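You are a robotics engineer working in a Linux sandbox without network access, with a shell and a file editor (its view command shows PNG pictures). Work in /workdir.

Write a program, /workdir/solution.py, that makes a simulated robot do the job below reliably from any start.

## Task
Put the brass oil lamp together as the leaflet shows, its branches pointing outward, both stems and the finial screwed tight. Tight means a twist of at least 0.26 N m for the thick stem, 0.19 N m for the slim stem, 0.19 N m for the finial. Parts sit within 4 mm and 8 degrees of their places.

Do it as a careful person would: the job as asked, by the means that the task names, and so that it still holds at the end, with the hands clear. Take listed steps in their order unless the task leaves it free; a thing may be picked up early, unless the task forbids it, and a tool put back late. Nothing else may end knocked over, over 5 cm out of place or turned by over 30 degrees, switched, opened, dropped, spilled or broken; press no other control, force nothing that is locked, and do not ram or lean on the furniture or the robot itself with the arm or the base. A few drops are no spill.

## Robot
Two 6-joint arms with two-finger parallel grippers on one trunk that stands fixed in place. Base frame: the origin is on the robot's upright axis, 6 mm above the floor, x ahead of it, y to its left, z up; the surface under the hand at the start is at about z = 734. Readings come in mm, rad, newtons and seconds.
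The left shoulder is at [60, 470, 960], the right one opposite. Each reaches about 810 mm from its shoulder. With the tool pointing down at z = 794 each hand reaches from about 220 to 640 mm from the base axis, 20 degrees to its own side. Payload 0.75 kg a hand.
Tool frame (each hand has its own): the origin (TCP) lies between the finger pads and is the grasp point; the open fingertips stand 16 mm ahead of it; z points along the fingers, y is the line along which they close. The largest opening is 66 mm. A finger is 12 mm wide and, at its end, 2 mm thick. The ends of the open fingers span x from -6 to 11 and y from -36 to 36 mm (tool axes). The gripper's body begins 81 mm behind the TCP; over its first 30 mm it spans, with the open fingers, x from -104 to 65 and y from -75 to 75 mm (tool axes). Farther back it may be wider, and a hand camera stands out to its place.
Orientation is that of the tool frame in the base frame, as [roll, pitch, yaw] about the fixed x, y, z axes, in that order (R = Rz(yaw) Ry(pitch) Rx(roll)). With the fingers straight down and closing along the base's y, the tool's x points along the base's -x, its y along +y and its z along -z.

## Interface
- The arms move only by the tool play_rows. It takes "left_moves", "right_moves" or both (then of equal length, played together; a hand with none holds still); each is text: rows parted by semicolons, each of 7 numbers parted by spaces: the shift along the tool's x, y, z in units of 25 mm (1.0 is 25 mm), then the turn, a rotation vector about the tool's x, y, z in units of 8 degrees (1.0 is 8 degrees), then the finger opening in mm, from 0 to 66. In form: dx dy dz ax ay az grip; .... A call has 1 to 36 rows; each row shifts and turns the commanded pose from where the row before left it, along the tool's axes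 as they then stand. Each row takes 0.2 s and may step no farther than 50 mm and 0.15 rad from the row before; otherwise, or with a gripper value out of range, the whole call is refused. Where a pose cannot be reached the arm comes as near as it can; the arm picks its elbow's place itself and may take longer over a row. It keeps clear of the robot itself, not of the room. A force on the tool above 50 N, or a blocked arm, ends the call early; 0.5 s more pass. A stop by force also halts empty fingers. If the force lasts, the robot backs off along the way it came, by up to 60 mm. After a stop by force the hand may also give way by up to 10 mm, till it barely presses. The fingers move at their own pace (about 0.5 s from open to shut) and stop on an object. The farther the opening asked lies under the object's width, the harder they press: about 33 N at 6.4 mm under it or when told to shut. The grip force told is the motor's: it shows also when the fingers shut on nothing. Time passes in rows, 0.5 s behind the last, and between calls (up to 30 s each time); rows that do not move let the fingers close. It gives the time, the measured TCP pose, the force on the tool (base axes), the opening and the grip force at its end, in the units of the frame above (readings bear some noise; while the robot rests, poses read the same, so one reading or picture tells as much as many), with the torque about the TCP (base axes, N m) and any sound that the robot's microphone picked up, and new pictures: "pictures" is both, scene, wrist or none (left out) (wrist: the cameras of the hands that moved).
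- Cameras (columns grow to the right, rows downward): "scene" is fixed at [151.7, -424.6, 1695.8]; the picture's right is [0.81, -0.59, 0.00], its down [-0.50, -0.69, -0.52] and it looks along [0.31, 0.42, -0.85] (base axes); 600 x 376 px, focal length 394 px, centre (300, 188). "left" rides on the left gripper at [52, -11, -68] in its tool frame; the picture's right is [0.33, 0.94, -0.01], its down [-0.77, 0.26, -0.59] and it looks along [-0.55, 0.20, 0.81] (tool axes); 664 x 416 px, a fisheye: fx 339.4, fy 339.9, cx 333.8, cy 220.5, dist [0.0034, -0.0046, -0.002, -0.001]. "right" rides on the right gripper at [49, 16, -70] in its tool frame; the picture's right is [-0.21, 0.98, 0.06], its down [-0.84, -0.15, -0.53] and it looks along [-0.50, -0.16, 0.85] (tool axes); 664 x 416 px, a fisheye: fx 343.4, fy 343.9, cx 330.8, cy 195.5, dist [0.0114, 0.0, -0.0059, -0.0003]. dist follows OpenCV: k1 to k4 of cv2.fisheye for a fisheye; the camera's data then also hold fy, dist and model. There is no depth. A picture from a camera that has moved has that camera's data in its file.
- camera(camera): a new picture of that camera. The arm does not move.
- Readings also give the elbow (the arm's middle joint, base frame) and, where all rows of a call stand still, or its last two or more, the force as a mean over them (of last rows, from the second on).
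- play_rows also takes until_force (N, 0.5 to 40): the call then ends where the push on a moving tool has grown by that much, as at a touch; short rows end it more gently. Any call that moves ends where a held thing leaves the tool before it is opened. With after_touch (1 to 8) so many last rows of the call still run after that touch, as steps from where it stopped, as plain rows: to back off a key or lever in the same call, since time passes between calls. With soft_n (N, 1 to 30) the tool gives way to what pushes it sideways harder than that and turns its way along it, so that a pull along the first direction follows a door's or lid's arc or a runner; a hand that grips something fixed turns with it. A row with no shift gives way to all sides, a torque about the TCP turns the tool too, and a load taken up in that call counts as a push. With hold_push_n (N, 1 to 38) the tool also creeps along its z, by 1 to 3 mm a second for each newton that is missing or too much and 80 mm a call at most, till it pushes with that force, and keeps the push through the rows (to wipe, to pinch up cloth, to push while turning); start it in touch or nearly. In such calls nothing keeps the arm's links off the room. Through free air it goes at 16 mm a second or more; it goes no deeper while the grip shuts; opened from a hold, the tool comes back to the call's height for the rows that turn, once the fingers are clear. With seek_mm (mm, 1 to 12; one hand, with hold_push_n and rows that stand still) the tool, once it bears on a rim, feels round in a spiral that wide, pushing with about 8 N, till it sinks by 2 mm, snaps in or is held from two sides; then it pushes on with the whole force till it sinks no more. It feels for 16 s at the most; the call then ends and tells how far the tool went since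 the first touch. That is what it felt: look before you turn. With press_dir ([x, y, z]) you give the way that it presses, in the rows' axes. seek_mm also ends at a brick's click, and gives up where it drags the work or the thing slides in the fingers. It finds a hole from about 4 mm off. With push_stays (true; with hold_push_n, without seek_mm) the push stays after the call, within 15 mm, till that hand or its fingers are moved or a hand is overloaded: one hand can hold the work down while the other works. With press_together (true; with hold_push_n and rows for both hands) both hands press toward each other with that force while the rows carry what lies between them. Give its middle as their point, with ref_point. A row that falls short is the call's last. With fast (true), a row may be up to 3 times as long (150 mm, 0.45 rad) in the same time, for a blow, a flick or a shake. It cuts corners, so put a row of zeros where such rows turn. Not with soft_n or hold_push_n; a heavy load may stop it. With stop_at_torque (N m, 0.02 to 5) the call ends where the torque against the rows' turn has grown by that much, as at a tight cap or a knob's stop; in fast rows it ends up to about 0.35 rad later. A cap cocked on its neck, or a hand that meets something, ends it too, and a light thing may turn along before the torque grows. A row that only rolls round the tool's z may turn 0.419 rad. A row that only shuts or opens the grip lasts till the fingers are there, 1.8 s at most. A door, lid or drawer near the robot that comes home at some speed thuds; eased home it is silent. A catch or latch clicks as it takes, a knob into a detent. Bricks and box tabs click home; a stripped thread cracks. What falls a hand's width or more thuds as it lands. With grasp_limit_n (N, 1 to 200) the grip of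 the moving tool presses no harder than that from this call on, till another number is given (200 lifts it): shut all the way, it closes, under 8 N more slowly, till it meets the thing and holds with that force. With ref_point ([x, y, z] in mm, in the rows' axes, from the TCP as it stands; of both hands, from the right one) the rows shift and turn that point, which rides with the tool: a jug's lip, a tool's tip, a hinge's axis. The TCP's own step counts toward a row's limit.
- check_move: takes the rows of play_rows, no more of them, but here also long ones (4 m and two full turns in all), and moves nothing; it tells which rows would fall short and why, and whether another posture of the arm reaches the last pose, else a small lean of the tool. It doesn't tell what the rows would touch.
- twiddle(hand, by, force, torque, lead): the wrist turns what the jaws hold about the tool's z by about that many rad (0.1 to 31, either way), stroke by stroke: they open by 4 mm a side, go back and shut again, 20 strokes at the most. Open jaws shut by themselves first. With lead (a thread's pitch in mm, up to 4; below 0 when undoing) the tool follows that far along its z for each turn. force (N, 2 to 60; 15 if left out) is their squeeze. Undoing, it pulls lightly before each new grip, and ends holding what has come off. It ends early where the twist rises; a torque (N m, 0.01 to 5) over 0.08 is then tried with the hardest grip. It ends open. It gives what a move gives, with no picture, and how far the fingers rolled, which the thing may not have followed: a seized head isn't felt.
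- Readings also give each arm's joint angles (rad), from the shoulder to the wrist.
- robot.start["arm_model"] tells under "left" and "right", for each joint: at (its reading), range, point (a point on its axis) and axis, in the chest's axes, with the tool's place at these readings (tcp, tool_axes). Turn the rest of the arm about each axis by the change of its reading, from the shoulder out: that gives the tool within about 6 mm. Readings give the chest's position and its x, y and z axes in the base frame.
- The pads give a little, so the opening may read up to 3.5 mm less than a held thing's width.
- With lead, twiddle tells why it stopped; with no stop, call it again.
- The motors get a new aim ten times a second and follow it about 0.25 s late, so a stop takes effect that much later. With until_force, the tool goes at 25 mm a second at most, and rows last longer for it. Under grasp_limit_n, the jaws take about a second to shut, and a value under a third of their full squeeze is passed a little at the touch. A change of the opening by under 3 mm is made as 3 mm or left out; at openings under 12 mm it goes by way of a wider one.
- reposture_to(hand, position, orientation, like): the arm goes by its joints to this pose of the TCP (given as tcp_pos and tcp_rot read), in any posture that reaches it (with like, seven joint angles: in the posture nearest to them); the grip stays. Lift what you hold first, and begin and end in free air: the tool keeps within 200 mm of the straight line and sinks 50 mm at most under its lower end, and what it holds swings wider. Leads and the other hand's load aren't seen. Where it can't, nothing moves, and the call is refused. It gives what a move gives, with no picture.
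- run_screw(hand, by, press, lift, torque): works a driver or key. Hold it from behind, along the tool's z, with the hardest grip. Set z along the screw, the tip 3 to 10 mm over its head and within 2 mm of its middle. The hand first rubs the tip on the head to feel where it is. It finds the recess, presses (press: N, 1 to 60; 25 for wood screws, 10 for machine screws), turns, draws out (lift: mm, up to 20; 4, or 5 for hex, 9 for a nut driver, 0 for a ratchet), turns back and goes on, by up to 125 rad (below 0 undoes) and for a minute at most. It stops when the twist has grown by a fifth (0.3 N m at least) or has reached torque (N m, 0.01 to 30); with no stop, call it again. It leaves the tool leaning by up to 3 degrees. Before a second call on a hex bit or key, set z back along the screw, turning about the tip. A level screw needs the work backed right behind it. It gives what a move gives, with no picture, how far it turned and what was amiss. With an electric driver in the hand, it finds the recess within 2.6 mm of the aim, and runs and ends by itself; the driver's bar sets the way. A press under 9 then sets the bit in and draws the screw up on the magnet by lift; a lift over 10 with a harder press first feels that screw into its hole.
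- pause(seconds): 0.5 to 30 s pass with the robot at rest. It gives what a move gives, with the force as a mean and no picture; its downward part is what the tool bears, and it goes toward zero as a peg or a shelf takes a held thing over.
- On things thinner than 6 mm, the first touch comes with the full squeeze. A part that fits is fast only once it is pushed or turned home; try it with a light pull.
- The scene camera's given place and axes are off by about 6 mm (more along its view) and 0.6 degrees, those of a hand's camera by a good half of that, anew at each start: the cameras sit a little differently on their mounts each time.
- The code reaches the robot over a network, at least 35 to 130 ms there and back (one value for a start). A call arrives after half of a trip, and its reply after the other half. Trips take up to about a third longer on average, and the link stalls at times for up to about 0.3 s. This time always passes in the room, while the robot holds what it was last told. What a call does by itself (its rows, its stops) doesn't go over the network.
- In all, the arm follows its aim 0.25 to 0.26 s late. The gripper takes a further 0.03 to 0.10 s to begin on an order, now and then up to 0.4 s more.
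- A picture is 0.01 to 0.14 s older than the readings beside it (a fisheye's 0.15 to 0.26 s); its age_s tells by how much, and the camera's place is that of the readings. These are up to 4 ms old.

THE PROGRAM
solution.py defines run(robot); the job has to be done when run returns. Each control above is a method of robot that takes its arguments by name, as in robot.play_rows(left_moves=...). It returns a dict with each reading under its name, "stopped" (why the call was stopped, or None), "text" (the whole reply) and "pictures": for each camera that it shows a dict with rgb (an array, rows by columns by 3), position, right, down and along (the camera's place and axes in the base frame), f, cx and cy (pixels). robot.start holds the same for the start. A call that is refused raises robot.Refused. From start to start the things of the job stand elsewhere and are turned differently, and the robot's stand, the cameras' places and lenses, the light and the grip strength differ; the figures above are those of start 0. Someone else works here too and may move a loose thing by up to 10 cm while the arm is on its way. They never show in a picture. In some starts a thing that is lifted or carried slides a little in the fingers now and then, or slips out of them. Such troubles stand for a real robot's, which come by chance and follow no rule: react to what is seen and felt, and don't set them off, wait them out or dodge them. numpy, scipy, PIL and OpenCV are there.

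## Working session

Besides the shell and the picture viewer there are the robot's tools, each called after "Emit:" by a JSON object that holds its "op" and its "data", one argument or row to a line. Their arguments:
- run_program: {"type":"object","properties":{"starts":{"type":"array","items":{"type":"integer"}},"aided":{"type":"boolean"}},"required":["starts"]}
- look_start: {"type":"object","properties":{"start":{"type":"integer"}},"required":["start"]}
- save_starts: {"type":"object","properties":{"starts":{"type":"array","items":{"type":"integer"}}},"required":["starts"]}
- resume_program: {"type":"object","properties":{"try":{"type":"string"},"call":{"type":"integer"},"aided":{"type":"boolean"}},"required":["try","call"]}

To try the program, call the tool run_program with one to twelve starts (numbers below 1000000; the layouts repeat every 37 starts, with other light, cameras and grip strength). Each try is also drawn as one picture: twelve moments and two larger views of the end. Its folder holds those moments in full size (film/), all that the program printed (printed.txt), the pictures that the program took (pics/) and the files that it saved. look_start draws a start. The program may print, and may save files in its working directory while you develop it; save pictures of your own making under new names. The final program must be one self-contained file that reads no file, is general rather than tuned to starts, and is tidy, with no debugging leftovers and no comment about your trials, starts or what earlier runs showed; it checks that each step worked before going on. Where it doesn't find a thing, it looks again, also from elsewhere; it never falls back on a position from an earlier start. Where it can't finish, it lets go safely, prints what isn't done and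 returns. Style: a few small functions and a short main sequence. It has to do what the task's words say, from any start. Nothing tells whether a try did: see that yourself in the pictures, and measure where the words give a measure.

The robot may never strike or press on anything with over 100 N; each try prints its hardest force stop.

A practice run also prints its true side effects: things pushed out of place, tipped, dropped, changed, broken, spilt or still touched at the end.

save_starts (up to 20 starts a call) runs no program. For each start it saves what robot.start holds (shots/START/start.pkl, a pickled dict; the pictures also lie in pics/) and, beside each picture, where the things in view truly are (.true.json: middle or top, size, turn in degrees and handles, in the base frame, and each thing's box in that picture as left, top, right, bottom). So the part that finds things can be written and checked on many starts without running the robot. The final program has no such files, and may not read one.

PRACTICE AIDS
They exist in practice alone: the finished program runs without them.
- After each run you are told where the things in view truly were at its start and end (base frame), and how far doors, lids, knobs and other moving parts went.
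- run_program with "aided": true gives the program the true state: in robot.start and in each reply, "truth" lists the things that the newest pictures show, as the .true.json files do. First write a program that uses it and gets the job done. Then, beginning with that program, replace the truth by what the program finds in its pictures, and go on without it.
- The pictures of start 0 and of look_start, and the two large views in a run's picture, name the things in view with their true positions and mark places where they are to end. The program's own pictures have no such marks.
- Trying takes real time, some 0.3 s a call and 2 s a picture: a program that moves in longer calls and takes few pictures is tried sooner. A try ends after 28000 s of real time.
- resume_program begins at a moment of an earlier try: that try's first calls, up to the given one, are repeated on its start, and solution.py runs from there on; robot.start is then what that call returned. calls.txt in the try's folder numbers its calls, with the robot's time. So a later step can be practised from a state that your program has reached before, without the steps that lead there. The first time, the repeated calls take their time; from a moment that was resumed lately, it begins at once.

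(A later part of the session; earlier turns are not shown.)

Emit:
{"op": "run_program", "data": {
  "starts": [12,13,14,15,16,17,18,19],
  "aided": true
}}

```text
start 12: the program ran to its end; ended at 1365 s after 808 calls; force stops 0; side effects: the hand isn't clear of lamp high; picture: runs/032_start12/film.png
truly, at the start (base frame, mm): lamp foot middle [375.0, 68.0, 762.0], turned 180.0 degrees; drip dish middle [632.0, 377.0, 750.0], turned 180.0 degrees; lamp hub middle [427.0, 380.0, 755.0], turned -59.0 degrees; spouted oil dish middle [565.0, 251.0, 753.0], turned 96.0 degrees; lamp branch middle [315.0, -306.0, 750.0], turned -167.0 degrees; oil cup middle [285.0, -435.0, 747.0], turned 96.0 degrees; lamp branch middle [287.0, -232.0, 747.0], turned -39.0 degrees; oil cup middle [475.0, -310.0, 758.0], turned 85.0 degrees; lamp branch middle [431.0, -451.0, 739.0], turned 151.0 degrees; oil cup middle [558.0, -453.0, 747.0], turned 78.0 degrees; lamp branch middle [412.0, -310.0, 750.0], turned 80.0 degrees; oil cup middle [556.0, -208.0, 758.0], turned -1.0 degrees; thick stem middle [533.0, 367.0, 761.0], turned 110.0 degrees; slim stem middle [532.0, 443.0, 756.0], turned -110.0 degrees; finial middle [272.0, 247.0, 743.0], turned 46.0 degrees; stem board middle [475.0, 342.0, 743.0], turned -92.0 degrees
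truly, at the end (base frame, mm): lamp foot middle [321.0, 50.0, 762.0], turned 164.0 degrees; drip dish middle [321.0, 50.0, 773.0], turned 50.0 degrees; lamp hub middle [322.0, 50.0, 845.0], turned -14.0 degrees; spouted oil dish middle [565.0, 251.0, 753.0], turned 96.0 degrees; lamp branch middle [309.0, -2.0, 854.0], turned -104.0 degrees; oil cup middle [285.0, -435.0, 747.0], turned 96.0 degrees; lamp branch middle [269.0, 63.0, 854.0], turned 166.0 degrees; oil cup middle [478.0, -307.0, 758.0], turned 85.0 degrees; lamp branch middle [431.0, -451.0, 739.0], turned 151.0 degrees; oil cup middle [558.0, -453.0, 747.0], turned 78.0 degrees; lamp branch middle [335.0, 103.0, 854.0], turned 76.0 degrees; oil cup middle [558.0, -205.0, 758.0], turned -1.0 degrees; thick stem middle [321.0, 50.0, 823.0], turned 84.0 degrees; slim stem middle [321.0, 50.0, 901.0], turned 66.0 degrees; finial middle [272.0, 247.0, 743.0], turned 46.0 degrees; branch board middle [433.0, -280.0, 752.0], turned -96.0 degrees
f reach; trying again
   at 800 ['secure', 'inspect', 'park', 'travel', 'go', 'follow', 'play']
== 800 branch t=1358 real=1431
  >> 801 play_rows right hand out of reach, approached as far as the arm can: row 1 (row 1: the arm would meet the other arm; short by 46.0 mm and 0.087 rad)
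branch: out of reach; trying again
   at 801 ['secure', 'inspect', 'park', 'travel', 'go', 'follow', 'play']
== 801 branch t=1359 real=1432
  >> 802 play_rows right hand out of reach, approached as far as the arm can: row 1 (row 1: the arm would meet the other arm; short by 47.0 mm and 0.087 rad)
branch: out of reach; trying again
   at 802 ['secure', 'inspect', 'park', 'travel', 'go', 'follow', 'play']
== 802 branch t=1360 real=1433
  >> 803 play_rows right hand out of reach, approached as far as the arm can: row 1 (row 1: the arm would meet the other arm; short by 48.0 mm and 0.087 rad)
branch: out of reach; trying again
   at 803 ['secure', 'inspect', 'park', 'travel', 'go', 'follow', 'play']
== 803 branch t=1361 real=1434
  >> 804 play_rows right hand out of reach, approached as far as the arm can: row 1 (row 1: the arm would meet the other arm; short by 48.0 mm and 0.087 rad)
branch: out of reach; trying again
   at 804 ['secure', 'inspect', 'park', 'travel', 'go', 'follow', 'play']
== 804 branch t=1362 real=1435
  >> 805 play_rows right hand out of reach, approached as far as the arm can: row 1 (row 1: the arm would meet the other arm; short by 46.0 mm and 0.087 rad)
branch: out of reach; trying again
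   at 805 ['secure', 'inspect', 'park', 'travel', 'go', 'follow', 'play']
== 805 branch t=1362 real=1436
  >> 806 play_rows right hand out of reach, approached as far as the arm can: row 1 (row 1: the arm would meet the other arm; short by 49.0 mm and 0.087 rad)
branch: out of reach; trying again
   at 806 ['secure', 'inspect', 'park', 'travel', 'go', 'follow', 'play']
== 806 branch t=1363 real=1436
  >> 807 play_rows right hand out of reach, approached as far as the arm can: row 1 (row 1: the arm would meet the other arm; short by 48.0 mm and 0.087 rad)
branch: out of reach; trying again
   at 807 ['secure', 'inspect', 'park', 'travel', 'go', 'follow', 'play']
== 807 branch t=1364 real=1437
  >> 808 play_rows right hand out of reach, approached as far as the arm can: row 1 (row 1: the arm would meet the other arm; short by 47.0 mm and 0.087 rad)
branch: out of reach; trying again
   at 808 ['secure', 'inspect', 'park', 'travel', 'go', 'follow', 'play']
END 808 1365.0 1438

start 13: the program ran to its end; ended at 2692 s after 1561 calls; force stops 0; side effects: none; picture: runs/032_start13/film.png
truly, at the start (base frame, mm): lamp foot middle [563.0, 2.0, 761.0], turned 144.0 degrees; drip dish middle [641.0, 397.0, 752.0], turned 95.0 degrees; lamp hub middle [397.0, 371.0, 754.0], turned -175.0 degrees; spouted oil dish middle [636.0, 278.0, 752.0], turned 67.0 degrees; lamp branch middle [574.0, -512.0, 737.0], turned 176.0 degrees; oil cup middle [365.0, -260.0, 758.0], turned 152.0 degrees; lamp branch middle [432.0, -421.0, 760.0], turned 78.0 degrees; oil cup middle [518.0, -261.0, 758.0], turned -46.0 degrees; lamp branch middle [383.0, -351.0, 749.0], turned 144.0 degrees; oil cup middle [344.0, -395.0, 758.0], turned 129.0 degrees; lamp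 branch middle [499.0, -359.0, 749.0], turned 30.0 degrees; oil cup middle [621.0, -350.0, 758.0], turned 55.0 degrees; thick stem middle [478.0, 367.0, 760.0], turned -38.0 degrees; slim stem middle [517.0, 296.0, 755.0], turned -155.0 degrees; finial middle [548.0, 207.0, 753.0], turned -8.0 degrees; branch board middle [492.0, -345.0, 751.0], turned -97.0 degrees
truly, at the end (base frame, mm): lamp foot middle [401.0, -106.0, 761.0], turned -93.0 degrees; drip dish middle [401.0, -106.0, 773.0], turned 19.0 degrees; lamp hub middle [401.0, -107.0, 848.0], turned -177.0 degrees; spouted oil dish middle [401.0, -108.0, 937.0], turned 0.0 degrees; lamp branch middle [398.0, -50.0, 858.0], turned 93.0 degrees; oil cup middle [406.0, -200.0, 883.0], turned -176.0 degrees; lamp branch middle [404.0, -164.0, 858.0], turned -87.0 degrees; oil cup middle [308.0, -113.0, 883.0], turned 72.0 degrees; lamp branch middle [458.0, -103.0, 858.0], turned 3.0 degrees; oil cup middle [396.0, -14.0, 883.0], turned -52.0 degrees; lamp branch middle [344.0, -110.0, 858.0], turned -177.0 degrees; oil cup middle [494.0, -101.0, 883.0], turned 75.0 degrees; thick stem middle [401.0, -106.0, 825.0], turned -46.0 degrees; slim stem middle [401.0, -106.0, 907.0], turned -115.0 degrees; finial middle [401.0, -106.0, 973.0], turned 164.0 degrees; branch board middle [493.0, -344.0, 751.0], turned -97.0 degrees
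9] tilt 99.2> width 24.7 24.6 tool z [ 0.26  0.45 -0.85] at [-9. -2. 13.]
1340   in hand [-0.21 -0.84  1.23  0.   -0.03  0.  ] off [-2.27  3.69 29.73 -0.    0.03] like 0.97 0.89 lamp [ 416.79 -104.95  730.91]
1346    creep 0.8,-0.6,3.8 0.6,0.1,-0.0
1349   sunk [0.43 0.41 7.69] lean 71
1353   in hand [-0.06  0.3  -0.18  0.   -0.03  0.02] off [-0.05  1.19  7.53  0.01  0.  ] like 0.95 0.70 lamp [ 416.53 -105.32  731.11]
1363   inspect finial [-0.36 -0.19  7.94  0.    0.   -0.  ] 0.98 lamp [ 416.75 -104.13  730.15]
1371    creep 0.3,0.2,5.0 0.2,-0.1,1.9
1372   seize right <finial [ 416.2 -105.4  973.2] tilt 0.3> width 25.0 24.6 tool z [ 0.    0.01 -1.  ] at [-0.  0. 22.]
1380   stroke [0.09 0.02 0.06 0.03 0.08 0.09 0.08 0.04] [ 416.19 -104.05  967.55] [1.4  1.5  1.02] 25.0
1389    creep 0.4,-0.3,4.5 0.6,-0.4,0.2
1398   stroke [0.09 0.08 0.1  0.06 0.05 0.12 0.13 0.09] [ 415.71 -104.01  968.05] [1.3  1.9  0.97] 24.7
1408    creep 0.1,0.0,3.4 -0.1,-0.0,-0.1
1417   stroke [0.08 0.08 0.08 0.1  0.07 0.04 0.09 0.09] [ 415.96 -103.96  967.81] [0.31 0.21 0.92] 24.4
1426    creep -0.6,-1.1,0.9 -1.0,-1.3,0.6
1435   stroke [0.03 0.05 0.03 0.07 0.06 0.05 0.06 0.07] [ 415.94 -103.93  968.58] [0.22 0.3  0.93] 23.4
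1444    creep -0.7,0.6,4.6 -0.3,-1.0,-4.0
1453   stroke [0.09 0.08 0.09 0.07 0.03 0.05 0.05 0.1 ] [ 416.14 -104.07  962.78] [1.71 1.89 1.21] 23.1
1461    creep 0.4,-0.6,3.9 -0.7,0.8,0.6
1470   stroke [0.09 0.05 0.07 0.08 0.04 0.09 0.07 0.05] [ 415.86 -104.2   968.32] [0.82 0.9  1.08] 24.4
1480    creep 0.2,-0.1,3.5 0.2,0.1,-1.1
1489   stroke [0.09 0.1  0.04 0.04 0.03 0.08 0.07 0.09] [ 415.86 -104.17  965.53] [0.4  0.4  1.11] 23.4
1497    creep 0.0,-0.5,1.8 -0.1,-0.6,0.1
1506   stroke [0.11 0.04 0.04 0.07 0.05 0.03 0.03 0.09] [ 415.94 -104.11  968.56] [1.14 1.29 0.34] 24.7
1516    creep 0.1,-0.4,3.1 0.3,0.2,0.7
1521   stroke [0.08 0.06 0.1  0.36]
1526   tighten 4 0.42 0.07
1535   inspect finial [-0.29  0.28 -0.38 -0.   -0.01 -0.  ] 0.86 lamp [ 415.3  -103.59  729.55]
== 1535 cup t=2634 real=3079
1541   inspect cup [-0.41 -0.33  0.07  0.03  0.02  0.  ] 0.76 lamp [ 415.35 -102.32  729.38]
== 1541 cup t=2646 real=3089
1547   inspect cup [ 0.15  0.07 -0.07 -0.    0.01  0.  ] 0.9 lamp [ 416.22 -102.03  730.24]
== 1547 cup t=2658 real=3099
1553   inspect cup [ 1.08 -0.8   0.09 -0.01 -0.01  0.  ] 0.52 lamp [ 416.2  -104.91  728.75]
== 1553 cup t=2670 real=3109
1560   inspect cup [ 0.61 -0.14  0.26  0.01  0.01  0.  ] 0.97 lamp [ 416.21 -103.64  729.4 ]
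END 1561 2691.8 3125

start 14: the program ran to its end; ended at 3747 s after 1982 calls; force stops 0; side effects: none; picture: runs/032_start14/film.png
truly, at the start (base frame, mm): lamp foot middle [625.0, 108.0, 769.0], turned 45.0 degrees; drip dish middle [643.0, 488.0, 759.0], turned 32.0 degrees; lamp hub middle [355.0, 436.0, 761.0], turned -138.0 degrees; spouted oil dish middle [581.0, 333.0, 759.0], turned -81.0 degrees; lamp branch middle [488.0, -332.0, 759.0], turned -141.0 degrees; oil cup middle [397.0, -116.0, 765.0], turned 54.0 degrees; lamp branch middle [479.0, -174.0, 756.0], turned 11.0 degrees; oil cup middle [403.0, -212.0, 765.0], turned 132.0 degrees; lamp branch middle [556.0, -252.0, 756.0], turned 12.0 degrees; oil cup middle [657.0, -328.0, 754.0], turned -32.0 degrees; lamp branch middle [658.0, -184.0, 756.0], turned -1.0 degrees; oil cup middle [526.0, -94.0, 765.0], turned 163.0 degrees; thick stem middle [489.0, 462.0, 768.0], turned -91.0 degrees; slim stem middle [340.0, 528.0, 750.0], turned 153.0 degrees; finial middle [389.0, 282.0, 751.0], turned 116.0 degrees; branch board middle [539.0, -179.0, 758.0], turned -85.0 degrees
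truly, at the end (base frame, mm): lamp foot middle [416.0, 112.0, 769.0], turned 87.0 degrees; drip dish middle [415.0, 113.0, 782.0], turned -49.0 degrees; spouted oil dish middle [581.0, 333.0, 759.0], turned -81.0 degrees; oil cup middle [397.0, -116.0, 765.0], turned 53.0 degrees; lamp branch middle [392.0, 128.0, 788.0], turned -164.0 degrees; oil cup middle [403.0, -212.0, 765.0], turned 132.0 degrees; oil cup middle [657.0, -329.0, 754.0], turned -30.0 degrees; lamp branch middle [423.0, 172.0, 872.0], turned 83.0 degrees; oil cup middle [526.0, -95.0, 765.0], turned 162.0 degrees; thick stem middle [416.0, 112.0, 837.0], turned 26.0 degrees; slim stem middle [416.0, 112.0, 923.0], turned 43.0 degrees; finial middle [389.0, 282.0, 751.0], turned 116.0 degrees; stem board middle [508.0, 419.0, 748.0], turned -100.0 degrees; towel middle [675.0, 734.0, 759.0], its own corners [[628.0, 837.0, 739.0], [642.0, 705.0, 738.0], [750.0, 685.0, 738.0], [738.0, 837.0, 747.0]], 19% lying open; branch board middle [540.0, -180.0, 758.0], turned -85.0 degrees; yellow t-shirt middle [785.0, -474.0, 765.0], its own corners (two of the hem, then the upper outer ends) [[720.0, -462.0, 738.0], [757.0, -546.0, 738.0], [790.0, -570.0, 738.0], [734.0, -396.0, 738.0]], the middle of its top edge [886.0, -486.0, 739.0], 20% lying open
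nch        [-1.08 -1.09] <branch [431.9 328.4 777.9] tilt 87.7> 410
1692    branch        [-1.2  -1.09] <branch [419.6 325.7 781.7] tilt 113.3> 410
branch: no branch is to be seen; trying again
   at 1692 ['mount', 'fetch', 'search']
== 1692 branch t=3146 real=2850
1711    branch        [-0.56 -0.85] <branch [341.3 109.  779.1] tilt 88.5> 882
1711    branch        [-0.6  -0.62] <branch [345.1 108.6 772.1] tilt 68.8> 882
1730    branch        [-0.61 -0.53] <branch [348.3 107.6 780. ] tilt 80.4> 3574
1730    branch        [-1.2  -1.07] <branch [536.7 313.6 787.6] tilt 122.5> 3574
1750    branch        [0.06 0.  ] <branch [ 842.  -433.2  771.4] tilt 88.2> 1952
1750    branch        [0.37 0.32] <branch [ 847.8 -459.   778. ] tilt 139.5> 1952
1768    branch        [-1.2 -1.2] <branch [419.3  41.3 782.8] tilt 103.5> 372
1768    branch        [-1.2 -1.2] <branch [424.4  40.3 784.9] tilt 74.7> 372
1789    branch        [-1.2 -1.2] <branch [452.4 173.8 781.3] tilt 90.8> 640
1789    branch        [-1.2 -1.2] <branch [438.  175.9 778.9] tilt 104.1> 640
1807    branch        [-1.2  0. ] <branch [461.8 162.8 783.4] tilt 89.6> 3261
1807    branch        [-1.2  0. ] <branch [472.7 165.4 781.9] tilt 90.7> 3261
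1827    branch        [-0.   -0.79] <branch [ 511.5 -114.7  774.6] tilt 91.6> 220
1827    branch        [-1.2  -0.79] <branch [387.8 -98.9 766.8] tilt 83.1> 220
1848    branch        [0. 0.] <branch [500.2  88.9 767.8] tilt 92.0> 7992
1848    branch        [0. 0.] <branch [491.7  71.1 775.2] tilt 86.4> 7992
1886    branch        [-1.01 -1.2 ] <branch [546.9 357.7 780.1] tilt 80.7> 346
1886    branch        [-1.2 -1.2] <branch [548.2 345.5 774.1] tilt 91.3> 346
1905    branch        [-0.  -1.2] <branch [ 517.5 -119.2  766.4] tilt 88.3> 589
1905    branch        [-0.  -1.2] <branch [ 535.  -119.7  767.4] tilt 128.6> 589
1925    branch        [0.   0.15] <branch [ 717.5 -382.6  775.4] tilt 82.1> 3591
1925    branch        [0.2  0.29] <branch [ 740.8 -381.1  773.5] tilt 60.5> 3591
1944    branch        [-1.02 -1.2 ] <branch [449.5 188.  786.7] tilt 83.9> 1600
1944    branch        [-1.2 -1.2] <branch [475.8 148.4 775.1] tilt 79.4> 1600
1963    branch        [0.18 0.25] <branch [ 682.1 -493.5  781.7] tilt 85.6> 2073
1963    branch        [0.28 0.18] <branch [ 685.9 -462.7  753.8] tilt 31.1> 2073
1982    branch        [-0.] <branch [606.  290.6 753.6] tilt 102.6> 16
branch: no branch is to be seen; trying again
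   at 1982 ['mount', 'fetch', 'search']
END 1982 3747.3 3352

start 15: the program ran to its end; ended at 2691 s after 1582 calls; force stops 0; side effects: none; picture: runs/032_start15/film.png
truly, at the start (base frame, mm): lamp foot middle [449.0, 119.0, 770.0], turned 102.0 degrees; drip dish middle [519.0, 489.0, 760.0], turned -53.0 degrees; lamp hub middle [408.0, 497.0, 762.0], turned -109.0 degrees; spouted oil dish middle [506.0, 346.0, 760.0], turned 111.0 degrees; lamp branch middle [391.0, -266.0, 768.0], turned 5.0 degrees; oil cup middle [322.0, -164.0, 766.0], turned -72.0 degrees; lamp branch middle [400.0, -169.0, 757.0], turned 3.0 degrees; oil cup middle [403.0, -102.0, 766.0], turned 44.0 degrees; lamp branch middle [512.0, -320.0, 750.0], turned -167.0 degrees; oil cup middle [425.0, -316.0, 766.0], turned -29.0 degrees; lamp branch middle [586.0, -283.0, 755.0], turned -63.0 degrees; oil cup middle [513.0, -126.0, 766.0], turned -60.0 degrees; thick stem middle [410.0, 407.0, 769.0], turned 130.0 degrees; slim stem middle [608.0, 453.0, 755.0], turned 133.0 degrees; finial middle [287.0, 316.0, 761.0], turned 178.0 degrees; branch board middle [475.0, -171.0, 759.0], turned -80.0 degrees
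truly, at the end (base frame, mm): lamp foot middle [342.0, 52.0, 770.0], turned 101.0 degrees; drip dish middle [342.0, 53.0, 783.0], turned 46.0 degrees; lamp hub middle [342.0, 53.0, 863.0], turned 171.0 degrees; spouted oil dish middle [341.0, 54.0, 960.0], turned -141.0 degrees; lamp branch middle [352.0, 113.0, 874.0], turned 81.0 degrees; oil cup middle [326.0, -45.0, 901.0], turned -158.0 degrees; lamp branch middle [282.0, 63.0, 874.0], turned 171.0 degrees; oil cup middle [441.0, 36.0, 901.0], turned 20.0 degrees; lamp branch middle [402.0, 43.0, 874.0], turned -9.0 degrees; oil cup middle [244.0, 69.0, 901.0], turned -25.0 degrees; lamp branch middle [332.0, -8.0, 874.0], turned -99.0 degrees; oil cup middle [359.0, 152.0, 901.0], turned -40.0 degrees; thick stem middle [342.0, 52.0, 839.0], turned 3.0 degrees; slim stem middle [342.0, 52.0, 927.0], turned -17.0 degrees; finial middle [342.0, 52.0, 998.0], turned 176.0 degrees; stem board middle [431.0, 420.0, 749.0], turned -86.0 degrees
52 -0.63 -0.72 -0.   -0.05  0.02] off [ 0.45  0.29 28.12  0.04 -0.05] like 0.53 0.88 lamp [338.31  55.91 737.62]
1348    creep -0.2,-0.4,2.8 -0.8,-0.5,0.1
1350   sunk [-0.53 -0.34  9.33] lean 56
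1354   in hand [ 0.86 -0.71 -1.99 -0.   -0.11  0.01] off [ 0.21 -1.2  11.01  0.03 -0.13] like 0.01 0.78 lamp [339.61  55.64 737.37]
1364   inspect finial [ 0.17  0.84  8.03 -0.   -0.   -0.  ] 0.8 lamp [338.89  54.44 736.86]
1373    creep -0.7,0.6,3.7 0.2,-0.5,2.9
1374   seize left <finial [338.   54.4 997.9] tilt 0.2> width 26.3 26.4 tool z [ 0.  0. -1.] at [ 0.  0. 23.]
1382   stroke [0.12 0.08 0.07 0.09 0.05 0.1  0.07 0.09] [338.16  53.87 993.6 ] [1.18 0.81 0.68] 26.3
1392    creep -0.0,0.4,1.3 -0.2,0.1,-0.3
1401   stroke [0.1  0.06 0.07 0.09 0.08 0.09 0.09 0.1 ] [338.01  54.16 991.45] [0.3  0.3  0.89] 25.2
1409    creep -0.4,-0.7,2.6 0.3,0.3,-1.7
1418   stroke [0.05 0.08 0.07 0.09 0.03 0.08 0.08 0.1 ] [338.06  53.97 988.11] [1.19 1.6  0.7 ] 25.2
1427    creep -0.0,-0.1,2.3 0.1,-0.1,-0.1
1436   stroke [0.06 0.1  0.1  0.1  0.09 0.1  0.03 0.09] [337.91  54.25 991.58] [0.2 0.3 0.6] 25.2
1446    creep -0.1,0.0,3.7 0.2,-0.7,3.1
1455   stroke [0.1  0.08 0.04 0.1  0.09 0.1  0.13 0.08] [337.84  54.35 993.99] [1.28 1.2  1.03] 26.6
1463    creep 0.1,1.1,-2.0 0.2,1.0,1.0
1472   stroke [0.07 0.1  0.1  0.11 0.09 0.05 0.07 0.1 ] [338.13  53.95 993.19] [1.88 1.7  0.21] 26.6
1482    creep -1.3,-0.4,0.6 -1.1,0.5,-2.3
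1491   stroke [0.09 0.09 0.1  0.1  0.1  0.12 0.07 0.08] [337.98  54.29 989.48] [0.9 1.  1. ] 26.3
1498    creep -1.1,1.3,-1.5 -0.9,0.7,2.1
1507   stroke [0.09 0.08 0.08 0.07 0.05 0.06 0.06 0.08] [338.14  54.14 993.94] [0.99 0.9  0.89] 27.0
1517    creep -0.3,0.7,1.3 -0.6,0.8,0.5
1526   stroke [0.08 0.08 0.06 0.1  0.09 0.04 0.1  0.04] [338.06  54.61 992.05] [0.5  0.7  0.78] 27.0
1535    creep 1.0,0.2,2.7 0.5,-1.1,2.3
1542   stroke [0.06 0.06 0.09 0.1  0.18 0.49]
1547   tighten 4 0.63 0.09
1556   inspect finial [ 0.37  0.92 -0.3   0.02  0.01 -0.  ] 0.94 lamp [337.95  55.03 736.47]
== 1556 cup t=2631 real=3072
1562   inspect cup [ 0.21  1.14 -0.33 -0.    0.01 -0.  ] 0.95 lamp [338.5   54.98 736.27]
== 1562 cup t=2642 real=3082
1568   inspect cup [-0.04 -0.87 -0.43  0.    0.   -0.  ] 0.96 lamp [338.14  55.18 736.63]
== 1568 cup t=2654 real=3092
1575   inspect cup [ 0.43 -0.1  -0.25  0.03  0.01 -0.  ] 0.96 lamp [338.17  54.55 736.14]
== 1575 cup t=2672 real=3107
1581   inspect cup [-0.13 -0.15 -0.54 -0.03 -0.01 -0.  ] 0.78 lamp [338.04  54.02 736.2 ]
END 1582 2690.8 3122

start 16: the program ran to its end; ended at 2407 s after 1416 calls; force stops 0; side effects: none; picture: runs/032_start16/film.png
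truly, at the start (base frame, mm): lamp foot middle [561.0, -2.0, 775.0], turned -47.0 degrees; drip dish middle [641.0, 360.0, 766.0], turned 86.0 degrees; lamp hub middle [478.0, 224.0, 768.0], turned 155.0 degrees; spouted oil dish middle [574.0, 181.0, 766.0], turned -109.0 degrees; lamp branch middle [416.0, -365.0, 761.0], turned 156.0 degrees; oil cup middle [514.0, -465.0, 771.0], turned -146.0 degrees; lamp branch middle [407.0, -500.0, 762.0], turned -36.0 degrees; oil cup middle [470.0, -280.0, 771.0], turned -11.0 degrees; lamp branch middle [382.0, -394.0, 766.0], turned 168.0 degrees; oil cup middle [589.0, -318.0, 771.0], turned 19.0 degrees; lamp branch middle [637.0, -398.0, 763.0], turned -36.0 degrees; oil cup middle [653.0, -326.0, 771.0], turned -135.0 degrees; thick stem middle [401.0, 395.0, 762.0], turned 51.0 degrees; slim stem middle [485.0, 367.0, 769.0], turned -147.0 degrees; finial middle [445.0, 158.0, 771.0], turned -91.0 degrees; branch board middle [539.0, -358.0, 765.0], turned -104.0 degrees
truly, at the end (base frame, mm): lamp foot middle [424.0, -112.0, 775.0], turned -35.0 degrees; drip dish middle [423.0, -112.0, 786.0], turned 63.0 degrees; lamp hub middle [424.0, -113.0, 858.0], turned 171.0 degrees; spouted oil dish middle [425.0, -110.0, 943.0], turned 135.0 degrees; lamp branch middle [478.0, -120.0, 867.0], turned -9.0 degrees; oil cup middle [336.0, -100.0, 891.0], turned -104.0 degrees; lamp branch middle [416.0, -166.0, 867.0], turned -99.0 degrees; oil cup middle [411.0, -200.0, 891.0], turned 11.0 degrees; lamp branch middle [370.0, -104.0, 867.0], turned 171.0 degrees; oil cup middle [437.0, -25.0, 891.0], turned 35.0 degrees; lamp branch middle [432.0, -59.0, 867.0], turned 81.0 degrees; oil cup middle [512.0, -125.0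, 891.0], turned -117.0 degrees; thick stem middle [424.0, -112.0, 836.0], turned -106.0 degrees; slim stem middle [424.0, -112.0, 914.0], turned -102.0 degrees; finial middle [424.0, -112.0, 977.0], turned 78.0 degrees; branch board middle [540.0, -359.0, 765.0], turned -104.0 degrees
192   confirm <finial [450.3 158.  771. ] tilt 84.7> 0.98 0.97
1200    creep -2.7,0.5,3.3 -0.8,-0.5,-0.3
1201   seize left <finial [450.3 158.  771. ] tilt 84.7> width 23.2 23.5 tool z [ 0.57 -0.03 -0.82] at [-7.  0. 16.]
1212   in hand [-0.25 -0.01  0.12  0.01 -0.01 -0.02] off [ 0.74 -0.88 30.01 -0.01 -0.01] like 0.95 0.90 lamp [ 430.07 -110.93  744.67]
1219    creep -0.1,-0.0,3.0 -0.7,-0.3,-0.3
1222   sunk [-0.04 -0.62  6.62] lean 49
1226   in hand [ 0.53  0.18  0.45  0.    0.   -0.  ] off [ 0.18 -0.75  6.39 -0.01 -0.01] like 0.83 0.84 lamp [ 430.21 -111.63  744.31]
1236   inspect finial [-0.64 -0.05  6.49  0.    0.01 -0.  ] 0.97 lamp [ 429.79 -110.2   744.67]
1244    creep 0.1,0.6,3.8 -0.0,0.5,0.8
1245   seize right <finial [ 429.6 -110.1  976.9] tilt 0.1> width 23.2 23.5 tool z [ 0. -0. -1.] at [ 0.  0. 22.]
1253   stroke [0.1  0.08 0.13 0.1  0.14 0.09 0.12 0.11] [ 428.75 -109.99  973.43] [0.9  0.7  0.89] 23.1
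1261    creep -0.2,0.0,4.8 -0.3,-0.1,0.6
1270   stroke [0.07 0.13 0.07 0.08 0.09 0.1  0.11 0.09] [ 428.78 -110.07  972.61] [0.4  0.11 0.78] 22.1
1280    creep 0.2,0.1,5.4 0.1,0.0,-0.6
1289   stroke [0.12 0.11 0.12 0.05 0.11 0.08 0.07 0.11] [ 428.76 -110.02  971.99] [0.3  0.4  0.81] 22.2
1298    creep -0.6,-0.1,0.9 -0.6,-0.1,0.9
1307   stroke [0.09 0.09 0.09 0.14 0.1  0.1  0.11 0.13] [ 428.93 -109.95  973.39] [1.1  0.7  1.11] 23.2
1316    creep 0.4,0.3,6.2 -0.2,-0.2,-2.9
1325   stroke [0.09 0.08 0.16 0.07 0.04 0.12 0.12 0.11] [ 428.56 -110.05  969.1 ] [0.4 0.2 0.8] 22.9
1334    creep 1.0,-0.3,4.1 0.2,0.4,0.3
1343   stroke [0.08 0.11 0.12 0.09 0.1  0.15 0.11 0.09] [ 428.68 -110.12  971.23] [0.6 0.2 1.1] 23.6
1352    creep 0.0,0.1,3.2 -0.3,0.3,0.2
1361   stroke [0.12 0.07 0.12 0.09 0.12 0.11 0.08 0.12] [ 428.33 -110.21  972.13] [0.4  0.11 0.6 ] 23.8
1370    creep 0.3,-0.4,4.2 0.6,-0.2,-2.3
1376   stroke [0.09 0.12 0.1  0.08 0.53]
1381   tighten 4 0.44 0.1
1390   inspect finial [ 0.04  0.27 -0.22 -0.   -0.   -0.  ] 0.87 lamp [ 429.55 -110.41  744.36]
== 1390 cup t=2344 real=2673
1396   inspect cup [-0.41 -0.39  0.33  0.    0.01 -0.  ] 0.92 lamp [ 428.94 -109.7   744.39]
== 1396 cup t=2359 real=2686
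1402   inspect cup [-0.06 -0.26 -0.08  0.01  0.    0.  ] 0.94 lamp [ 429.37 -110.88  744.27]
== 1402 cup t=2373 real=2698
1408   inspect cup [ 0.06 -0.13  0.26 -0.    0.03 -0.  ] 0.67 lamp [ 429.04 -110.9   744.61]
== 1408 cup t=2385 real=2708
1415   inspect cup [ 0.17  0.27  0.15  0.    0.02 -0.  ] 0.93 lamp [ 428.36 -110.63  744.04]
END 1416 2407.3 2726

start 17: the program ran to its end; ended at 2450 s after 1402 calls; force stops 0; side effects: none; picture: runs/032_start17/film.png
truly, at the start (base frame, mm): lamp foot middle [562.0, -14.0, 770.0], turned -135.0 degrees; drip dish middle [606.0, 449.0, 761.0], turned -107.0 degrees; lamp hub middle [497.0, 391.0, 763.0], turned -161.0 degrees; spouted oil dish middle [574.0, 245.0, 761.0], turned -67.0 degrees; lamp branch middle [301.0, -348.0, 757.0], turned 34.0 degrees; oil cup middle [379.0, -422.0, 755.0], turned -124.0 degrees; lamp branch middle [316.0, -226.0, 769.0], turned -74.0 degrees; oil cup middle [442.0, -199.0, 767.0], turned -88.0 degrees; lamp branch middle [525.0, -411.0, 756.0], turned -31.0 degrees; oil cup middle [447.0, -430.0, 755.0], turned -56.0 degrees; lamp branch middle [592.0, -355.0, 755.0], turned 129.0 degrees; oil cup middle [416.0, -282.0, 767.0], turned -110.0 degrees; thick stem middle [508.0, 493.0, 769.0], turned 161.0 degrees; slim stem middle [433.0, 439.0, 765.0], turned 124.0 degrees; finial middle [403.0, 295.0, 765.0], turned -3.0 degrees; stem board middle [532.0, 343.0, 751.0], turned -105.0 degrees
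truly, at the end (base frame, mm): lamp foot middle [386.0, 84.0, 770.0], turned -158.0 degrees; drip dish middle [387.0, 84.0, 783.0], turned 169.0 degrees; lamp hub middle [387.0, 84.0, 856.0], turned 171.0 degrees; spouted oil dish middle [383.0, 84.0, 945.0], turned -83.0 degrees; lamp branch middle [443.0, 75.0, 866.0], turned -9.0 degrees; oil cup middle [401.0, 175.0, 891.0], turned 136.0 degrees; lamp branch middle [378.0, 29.0, 866.0], turned -99.0 degrees; oil cup middle [296.0, 99.0, 891.0], turned -86.0 degrees; lamp branch middle [331.0, 93.0, 866.0], turned 171.0 degrees; oil cup middle [477.0, 70.0, 891.0], turned -75.0 degrees; lamp branch middle [396.0, 140.0, 866.0], turned 81.0 degrees; oil cup middle [373.0, -6.0, 891.0], turned 35.0 degrees; thick stem middle [386.0, 84.0, 834.0], turned -173.0 degrees; slim stem middle [386.0, 84.0, 915.0], turned -161.0 degrees; finial middle [386.0, 84.0, 980.0], turned -158.0 degrees; stem board middle [532.0, 343.0, 751.0], turned -105.0 degrees
.98 0.96
1172   confirm <finial [399.2 297.5 764.7] tilt 89.8> 0.98 0.95
1180    creep 0.1,-0.7,5.0 -0.0,0.7,-0.9
1181   seize left <finial [399.2 297.5 764.7] tilt 89.8> width 24.2 24.3 tool z [-0.04  0.34 -0.94] at [-9.  2. 13.]
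1192   in hand [ 0.6  -0.39 -1.    0.    0.01  0.01] off [ 2.2   0.59 27.44  0.01 -0.01] like 0.22 0.34 lamp [387.48  86.7  740.72]
1198    creep -0.1,0.1,2.7 -0.2,0.3,-0.1
1201   sunk [0.53 0.23 7.38] lean 66
1205   in hand [ 0.39 -0.42  0.02 -0.    0.02 -0.01] off [-0.2   1.28  7.98 -0.01 -0.03] like 0.42 0.00 lamp [387.3   86.73 740.65]
1215   inspect finial [ 0.61 -0.3   6.19  0.   -0.01  0.  ] 0.95 lamp [387.49  85.72 739.45]
1225    creep -0.5,-0.0,2.5 -0.4,0.6,1.3
1226   seize left <finial [387.   85.1 979.5] tilt 0.2> width 23.5 24.3 tool z [ 0.  0. -1.] at [ 0. -0. 22.]
1234   stroke [0.14 0.13 0.16 0.11 0.15 0.09 0.09 0.12] [386.12  84.29 975.03] [0.89 0.9  0.69] 23.0
1243    creep 1.3,0.8,5.6 0.2,0.5,-1.7
1252   stroke [0.1  0.09 0.11 0.12 0.12 0.06 0.1  0.1 ] [385.89  84.58 971.59] [0.38 0.3  0.79] 22.9
1261    creep -0.2,-0.0,4.4 0.2,-0.6,-1.4
1270   stroke [0.09 0.14 0.09 0.1  0.07 0.13 0.13 0.12] [385.88  84.86 972.18] [0.4  0.61 0.89] 22.9
1279    creep 0.3,-0.4,1.3 0.1,-0.1,-1.1
1288   stroke [0.1  0.1  0.08 0.08 0.13 0.1  0.13 0.11] [385.16  84.67 973.41] [6.2  3.9  1.06] 23.0
1296    creep -0.0,-0.6,4.7 0.1,0.5,-3.3
1305   stroke [0.08 0.09 0.06 0.09 0.09 0.11 0.08 0.08] [384.87  85.6  971.64] [0.59 0.5  0.61] 23.0
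1315    creep -0.2,-0.1,1.4 -0.0,-0.0,1.2
1324   stroke [0.08 0.1  0.11 0.11 0.09 0.12 0.09 0.16] [384.82  85.42 975.84] [0.6  0.4  0.89] 24.1
1333    creep -0.4,0.9,3.1 0.1,0.1,0.3
1342   stroke [0.09 0.09 0.13 0.1  0.13 0.09 0.05 0.08] [384.56  85.9  974.85] [0.59 0.51 0.89] 24.2
1351    creep -0.5,-0.5,2.7 -0.4,0.2,-0.9
1353   stroke [0.24]
1358   tighten 4 0.11 0.1
1363   tighten 10 0.25 0.1
1368   tighten 18 0.2 0.1
1377   inspect finial [-0.14 -0.71 -0.09 -0.    0.   -0.  ] 0.94 lamp [385.18  86.99 738.58]
== 1377 cup t=2394 real=2849
1383   inspect cup [ 0.09  0.17 -0.06  0.02 -0.02  0.  ] 0.95 lamp [384.67  87.19 738.74]
== 1383 cup t=2406 real=2859
1389   inspect cup [-0.32 -0.79 -0.04 -0.02 -0.01  0.  ] 0.96 lamp [384.55  86.85 738.76]
== 1389 cup t=2418 real=2869
1395   inspect cup [ 0.21 -0.06  0.08  0.02  0.01  0.  ] 0.93 lamp [384.45  86.16 739.01]
== 1395 cup t=2430 real=2879
1401   inspect cup [ 0.18  0.11 -0.23 -0.04  0.01 -0.  ] 0.94 lamp [385.86  86.42 739.66]
END 1402 2449.6 2894

start 18: the program ran to its end; ended at 2716 s after 1559 calls; force stops 0; side effects: none; picture: runs/032_start18/film.png
truly, at the start (base frame, mm): lamp foot middle [438.0, -121.0, 771.0], turned 54.0 degrees; drip dish middle [542.0, 259.0, 761.0], turned 3.0 degrees; lamp hub middle [406.0, 147.0, 764.0], turned 31.0 degrees; spouted oil dish middle [558.0, 45.0, 761.0], turned 7.0 degrees; lamp branch middle [343.0, -469.0, 758.0], turned -67.0 degrees; oil cup middle [317.0, -388.0, 768.0], turned -30.0 degrees; lamp branch middle [310.0, -433.0, 770.0], turned 177.0 degrees; oil cup middle [396.0, -404.0, 768.0], turned -120.0 degrees; lamp branch middle [417.0, -601.0, 757.0], turned 89.0 degrees; oil cup middle [451.0, -437.0, 768.0], turned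 -163.0 degrees; lamp branch middle [583.0, -540.0, 754.0], turned -103.0 degrees; oil cup middle [504.0, -468.0, 768.0], turned 54.0 degrees; thick stem middle [627.0, 138.0, 770.0], turned 42.0 degrees; slim stem middle [420.0, 288.0, 765.0], turned -3.0 degrees; finial middle [356.0, 58.0, 763.0], turned 19.0 degrees; branch board middle [423.0, -468.0, 760.0], turned -92.0 degrees
truly, at the end (base frame, mm): lamp foot middle [354.0, -87.0, 771.0], turned 52.0 degrees; drip dish middle [353.0, -87.0, 784.0], turned 12.0 degrees; lamp hub middle [354.0, -87.0, 861.0], turned 3.0 degrees; spouted oil dish middle [353.0, -90.0, 954.0], turned -4.0 degrees; lamp branch middle [350.0, -28.0, 872.0], turned 93.0 degrees; oil cup middle [348.0, 9.0, 897.0], turned -79.0 degrees; lamp branch middle [357.0, -146.0, 872.0], turned -87.0 degrees; oil cup middle [449.0, -82.0, 897.0], turned 150.0 degrees; lamp branch middle [295.0, -90.0, 872.0], turned -177.0 degrees; oil cup middle [258.0, -92.0, 897.0], turned 175.0 degrees; lamp branch middle [413.0, -84.0, 872.0], turned 3.0 degrees; oil cup middle [359.0, -183.0, 897.0], turned 71.0 degrees; thick stem middle [354.0, -87.0, 838.0], turned -178.0 degrees; slim stem middle [354.0, -87.0, 923.0], turned 27.0 degrees; finial middle [354.0, -87.0, 991.0], turned -76.0 degrees; branch board middle [423.0, -468.0, 760.0], turned -92.0 degrees
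387.1 145.1 921.7] tilt 66.7> 0.98 0.95
1330   confirm <finial [386.9 145.1 921.6] tilt 66.6> 0.98 0.92
1338    creep -3.4,-1.5,2.4 0.8,-1.1,0.2
1339   seize right <finial [386.9 145.1 921.6] tilt 66.6> width 25.2 25.5 tool z [ 0.68  0.48 -0.55] at [-0.  2. 20.]
1353   in hand [-1.83 -0.61 -0.87  0.02  0.06 -0.  ] off [-1.99 -2.63 31.83  0.05  0.03] like 0.69 0.83 lamp [357.6  -85.81 739.4 ]
1358    creep 0.1,-0.3,3.9 0.7,-0.4,1.2
1361   sunk [ 1.05 -0.05  8.44] lean 13
1365   in hand [ 0.07  1.12  0.56  0.02 -0.04 -0.01] off [ 0.11 -0.9   7.15 -0.06  0.  ] like 0.88 0.00 lamp [356.93 -85.84 740.35]
1375   inspect finial [-1.3  -0.71  0.5  -0.07  0.04  0.  ] 0.17 lamp [357.27 -86.28 739.48]
1385    creep 0.7,-0.3,3.8 -0.2,-0.5,1.5
1386   seize right <finial [356.8 -86.2 991. ] tilt 0.1> width 24.2 25.5 tool z [ 0. -0. -1.] at [-0. -0. 23.]
1394   stroke [0.07 0.08 0.04 0.08 0.07 0.03 0.08 0.04] [356.99 -86.24 986.6 ] [1.31 1.19 0.84] 24.1
1403    creep -0.8,-0.9,2.3 -0.1,-0.3,1.5
1412   stroke [0.09 0.09 0.08 0.05 0.08 0.06 0.04 0.08] [356.69 -86.31 986.78] [0.71 0.79 0.61] 24.1
1421    creep 0.4,-1.3,1.8 -0.5,1.0,1.6
1430   stroke [0.07 0.07 0.07 0.09 0.08 0.07 0.1  0.1 ] [356.9  -86.16 986.47] [0.8  1.09 0.85] 24.5
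1439    creep 0.3,0.1,3.2 0.5,0.5,0.9
1448   stroke [0.12 0.09 0.12 0.07 0.09 0.08 0.06 0.07] [356.86 -86.24 986.39] [0.6 0.4 0.9] 25.3
1457    creep -0.2,-0.1,2.6 0.1,0.1,1.0
1466   stroke [0.1  0.07 0.05 0.06 0.11 0.07 0.11 0.07] [356.62 -85.98 984.55] [0.7  1.1  0.81] 24.8
1475    creep 0.4,-0.5,3.1 0.4,-0.7,0.2
1484   stroke [0.05 0.09 0.05 0.07 0.08 0.08 0.08 0.11] [356.7  -86.26 985.33] [0.3  0.21 0.88] 25.6
1493    creep -0.4,-0.3,0.8 -0.9,-1.5,0.5
1502   stroke [0.1  0.07 0.13 0.11 0.09 0.08 0.07 0.08] [356.89 -86.08 986.26] [1.31 1.39 0.85] 25.8
1511    creep -0.1,0.5,2.2 -0.0,0.3,0.1
1518   stroke [0.1  0.06 0.1  0.08 0.1  0.33]
1523   tighten 4 0.45 0.08
1532   inspect finial [-0.29  0.21 -0.32  0.02  0.03 -0.  ] 0.43 lamp [357.06 -85.01 739.68]
== 1532 cup t=2641 real=3149
1539   inspect cup [-0.86  0.62 -0.14  0.01  0.02 -0.  ] 0.9 lamp [356.71 -85.44 739.74]
== 1539 cup t=2658 real=3162
1546   inspect cup [ 0.18 -0.05  0.05 -0.01 -0.   -0.  ] 0.86 lamp [358.1  -86.37 740.09]
== 1546 cup t=2678 real=3177
1552   inspect cup [-0.44 -0.14 -0.23 -0.01 -0.04 -0.  ] 0.97 lamp [356.9  -85.38 739.95]
== 1552 cup t=2694 real=3189
1558   inspect cup [ 0.42 -0.45 -0.15 -0.03  0.   -0.  ] 0.94 lamp [357.39 -85.97 739.69]
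END 1559 2716.1 3205

start 19: the program ran to its end; ended at 6746 s after 3369 calls; force stops 0; side effects: none; picture: runs/032_start19/film.png
truly, at the start (base frame, mm): lamp foot middle [566.0, 33.0, 764.0], turned -170.0 degrees; drip dish middle [660.0, 470.0, 754.0], turned -114.0 degrees; lamp hub middle [481.0, 487.0, 756.0], turned 92.0 degrees; spouted oil dish middle [656.0, 289.0, 754.0], turned 98.0 degrees; lamp branch middle [314.0, -348.0, 750.0], turned 65.0 degrees; oil cup middle [376.0, -248.0, 760.0], turned -56.0 degrees; lamp branch middle [426.0, -350.0, 773.0], turned 85.0 degrees; oil cup middle [446.0, -180.0, 760.0], turned 91.0 degrees; lamp branch middle [500.0, -414.0, 762.0], turned -9.0 degrees; oil cup middle [495.0, -215.0, 760.0], turned 25.0 degrees; lamp branch middle [599.0, -384.0, 762.0], turned -42.0 degrees; oil cup middle [595.0, -283.0, 760.0], turned 46.0 degrees; thick stem middle [512.0, 429.0, 763.0], turned 77.0 degrees; slim stem middle [400.0, 397.0, 758.0], turned -102.0 degrees; finial middle [441.0, 268.0, 755.0], turned -18.0 degrees; stem board middle [539.0, 362.0, 743.0], turned -98.0 degrees
truly, at the end (base frame, mm): lamp foot middle [404.0, 113.0, 764.0], turned 166.0 degrees; drip dish middle [404.0, 113.0, 776.0], turned -8.0 degrees; lamp hub middle [404.0, 113.0, 854.0], turned 82.0 degrees; spouted oil dish middle [406.0, 110.0, 946.0], turned 40.0 degrees; oil cup middle [392.0, 18.0, 889.0], turned -165.0 degrees; lamp branch middle [397.0, 55.0, 864.0], turned -98.0 degrees; oil cup middle [309.0, 125.0, 889.0], turned -144.0 degrees; lamp branch middle [346.0, 121.0, 864.0], turned 172.0 degrees; oil cup middle [499.0, 100.0, 889.0], turned 142.0 degrees; lamp branch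 middle [463.0, 105.0, 864.0], turned -8.0 degrees; oil cup middle [417.0, 209.0, 889.0], turned 62.0 degrees; thick stem middle [404.0, 113.0, 830.0], turned 21.0 degrees; slim stem middle [404.0, 113.0, 915.0], turned 79.0 degrees; finial middle [410.0, 152.0, 962.0], turned -12.0 degrees; stem board middle [539.0, 362.0, 743.0], turned -98.0 degrees; towel middle [752.0, 632.0, 755.0], its own corners [[721.0, 741.0, 734.0], [715.0, 608.0, 733.0], [818.0, 572.0, 733.0], [830.0, 724.0, 743.0]], 19% lying open
        [-1.2 -1.2] <finial [475.8 134.7 776. ] tilt 149.3> 1020
3059    finial        [0.21 0.22] <finial [ 729.7 -505.2  746.6] tilt 86.5> 1807
3059    finial        [0.25 0.24] <finial [ 727.9 -506.2  750.5] tilt 78.4> 1807
finial: no finial is to be seen; trying again
   at 3078 ['mount', 'fetch', 'search']
== 3078 finial t=6115 real=5861
3097    finial        [0.26 0.28] <finial [ 921.5 -293.   740. ] tilt 97.3> 7759
3097    finial        [0.25 0.36] <finial [ 904.6 -286.4  767. ] tilt 45.3> 7759
3116    finial        [0.   0.23] <finial [ 787.9 -266.8  767.1] tilt 26.2> 3361
3116    finial        [0.26 0.18] <finial [ 778.6 -168.4  746.8] tilt 131.1> 3361
3136    finial        [ 0.   -0.85] <finial [362.   54.1 752.5] tilt 100.9> 1351
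3136    finial        [0. 0.] <finial [360.9  62.1 764.7] tilt 59.0> 1351
3157    finial        [0.14 0.2 ] <finial [ 735.  -501.8  735. ] tilt 105.1> 318
3157    finial        [0.2  0.22] <finial [ 724.6 -508.9  748.5] tilt 56.8> 318
3176    finial        [-0. -0.] <finial [ 769.  -587.   773.8] tilt 4.6> 574
3176    finial        [0.21 0.26] <finial [ 758.5 -582.1  765.8] tilt 41.6> 574
3196    finial        [-0.  -1.2] <finial [508.9 139.  799.8] tilt 110.5> 2320
3196    finial        [ 0.  -1.2] <finial [540.4 155.8 794.7] tilt 127.8> 2320
3215    finial        [0. 0.] <finial [ 522.7 -399.3  820.6] tilt 116.2> 1920
3215    finial        [0. 0.] <finial [ 519.5 -397.1  816.3] tilt 131.0> 1920
3235    finial        [-1.2  0. ] <finial [475.   65.9 748.6] tilt 103.8> 1491
3235    finial        [0. 0.] <finial [464.5  87.2 760.4] tilt 53.1> 1491
3254    finial        [0. 0.] <finial [ 546.7 -550.7  802.5] tilt 96.3> 542
3254    finial        [0. 0.] <finial [ 545.4 -528.7  792.4] tilt 140.9> 542
3293    finial        [-1.2 -0. ] <finial [460.6  97.8 736.7] tilt 100.2> 182
3293    finial        [-0. -0.] <finial [433.6  46.  807.1] tilt 120.3> 182
3312    finial        [-0.  0.] <finial [ 741.  -109.8  768.3] tilt 102.2> 5347
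3312    finial        [-0. -0.] <finial [ 742.9 -119.3  767.6] tilt 150.0> 5347
3331    finial        [-1.2  0. ] <finial [458.3 141.1 740.9] tilt 102.5> 917
3331    finial        [-1.2  0. ] <finial [466.9 141.6 764.2] tilt 159.3> 917
3350    finial        [0.29 0.27] <finial [ 739.9 -508.   740.8] tilt 88.1> 1822
3350    finial        [0.3 0.3] <finial [ 728.3 -505.4  750.9] tilt 79.2> 1822
finial: no finial is to be seen; trying again
   at 3369 ['mount', 'fetch', 'search']
END 3369 6745.4 6380
```

```bash
cd /workdir; for i in 13 15 16 17 18; do echo "## $i"; grep -B2 "trying again" runs/032_start$i/printed.txt | grep -v '^--' | tr -s ' ' | cut -c1-150; done; for i in 12 14 19; do echo "## $i";  grep -n "trying again" runs/032_start$i/printed.txt | cut -c1-120 | head -12; done
```

```text
## 13
== 596 branch t=978 real=995
602 confirm <branch [ 397.5 -349. 750.5] tilt 92.3> -1.2 -1.2
branch: the branch is not where it was; trying again
778 seize right <branch [ 471.6 -288.4 748.1] tilt 88.0> width 10.9 10.9 tool z [-0.01 0.05 -1. ] at [26. 11. 14.]
790 confirm <branch [539.8 -64.5 850. ] tilt 91.2> 0.52 -0.34
branch: the branch is not where it was; trying again
845 seize left <branch [542.4 -57.8 851.9] tilt 92.2> width 7.3 7.2 tool z [ 0.21 -0.74 -0.64] at [80. 0. -4.]
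859 confirm <branch [574.2 -26.6 815.4] tilt 59.1> 0.54 -0.66
branch: the branch is not where it was; trying again
== 935 branch t=1601 real=1654
942 confirm <branch [483.3 94.5 755.2] tilt 92.1> -0.17 -0.03
branch: the branch is not where it was; trying again
## 15
720 seize right <branch [ 387.5 -263.6 767.8] tilt 8.5> width 8.1 7.8 tool z [-0.4 -0.03 -0.92] at [20. 0. 25.]
 >> 721 play_rows stopped in row 5 (right hand): the held thing left the tool; the commanded pose is now the measured one
branch: stopped in row 5 (right hand): the held thing left the tool; the commanded pose is now the measured one; trying again
761 seize right <branch [ 376.5 -265. 768. ] tilt 8.1> width 8.1 7.8 tool z [-0.39 -0.02 -0.92] at [20. 0. 25.]
773 in hand [-0.13 -0.83 -1.18 0.01 0.02 -0.02] off [-4.41 9.78 54.87 0.02 0.01] like -0.51 0.81 lamp [337.68 54.73 736.69]
branch: the branch has shifted in the hand; trying again
== 844 branch t=1422 real=1420
851 confirm <branch [ 490.3 -392.1 775.8] tilt 52.3> -0.27 -0.27
branch: the branch is not where it was; trying again
## 16
== 334 hub t=554 real=534
341 confirm <hub [483.3 224.6 768.8] tilt 0.0> -1.2 -1.2
hub: the hub is not where it was; trying again
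== 766 branch t=1288 real=1323
772 confirm <branch [ 422. -363.2 761.4] tilt 90.2> 0.39 -0.36
branch: the branch is not where it was; trying again
## 17
## 18
165 sunk [-0.22 0.02 0.6 ] lean 31
169 in hand [-0.31 0.4 0.72 -0. 0.01 -0.01] off [ 0. 0.05 0.37 -0. 0.01] like 0.85 0.00 lamp [357.55 -86.32 740.28]
drip dish: the lamp is not where it was; trying again
## 12
4:foot: the foot is not where it was; trying again
119:branch: out of reach; trying again
123:branch: out of reach; trying again
127:branch: out of reach; trying again
131:branch: out of reach; trying again
135:branch: out of reach; trying again
139:branch: out of reach; trying again
143:branch: out of reach; trying again
147:branch: out of reach; trying again
151:branch: out of reach; trying again
155:branch: out of reach; trying again
159:branch: out of reach; trying again
## 14
8:foot: stopped in row 10 (left hand): the held thing left the tool; the commanded pose is now the measured one; trying 
12:foot: the foot is not where it was; trying again
21:foot: stopped in row 12 (left hand): the held thing left the tool; the commanded pose is now the measured one; trying
25:foot: the foot is not where it was; trying again
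110:branch: the arm is held up; trying again
116:branch: the branch is not where it was; trying again
132:branch: the branch does not sit on its seat; trying again
136:branch: the branch is not where it was; trying again
166:branch: the branch has shifted in the hand; trying again
177:branch: the branch is not where it was; trying again
253:branch: no branch is to be seen; trying again
283:branch: no branch is to be seen; trying again
## 19
19:drip dish: the lamp is not where it was; trying again
111:branch: the branch has shifted in the hand; trying again
145:branch: the branch is not where it was; trying again
235:finial: the finial does not sit on its seat; trying again
239:finial: the finial is not where it was; trying again
260:finial: no finial is to be seen; trying again
289:finial: no finial is to be seen; trying again
318:finial: no finial is to be seen; trying again
347:finial: no finial is to be seen; trying again
376:finial: no finial is to be seen; trying again
405:finial: no finial is to be seen; trying again
434:finial: no finial is to be seen; trying again
```

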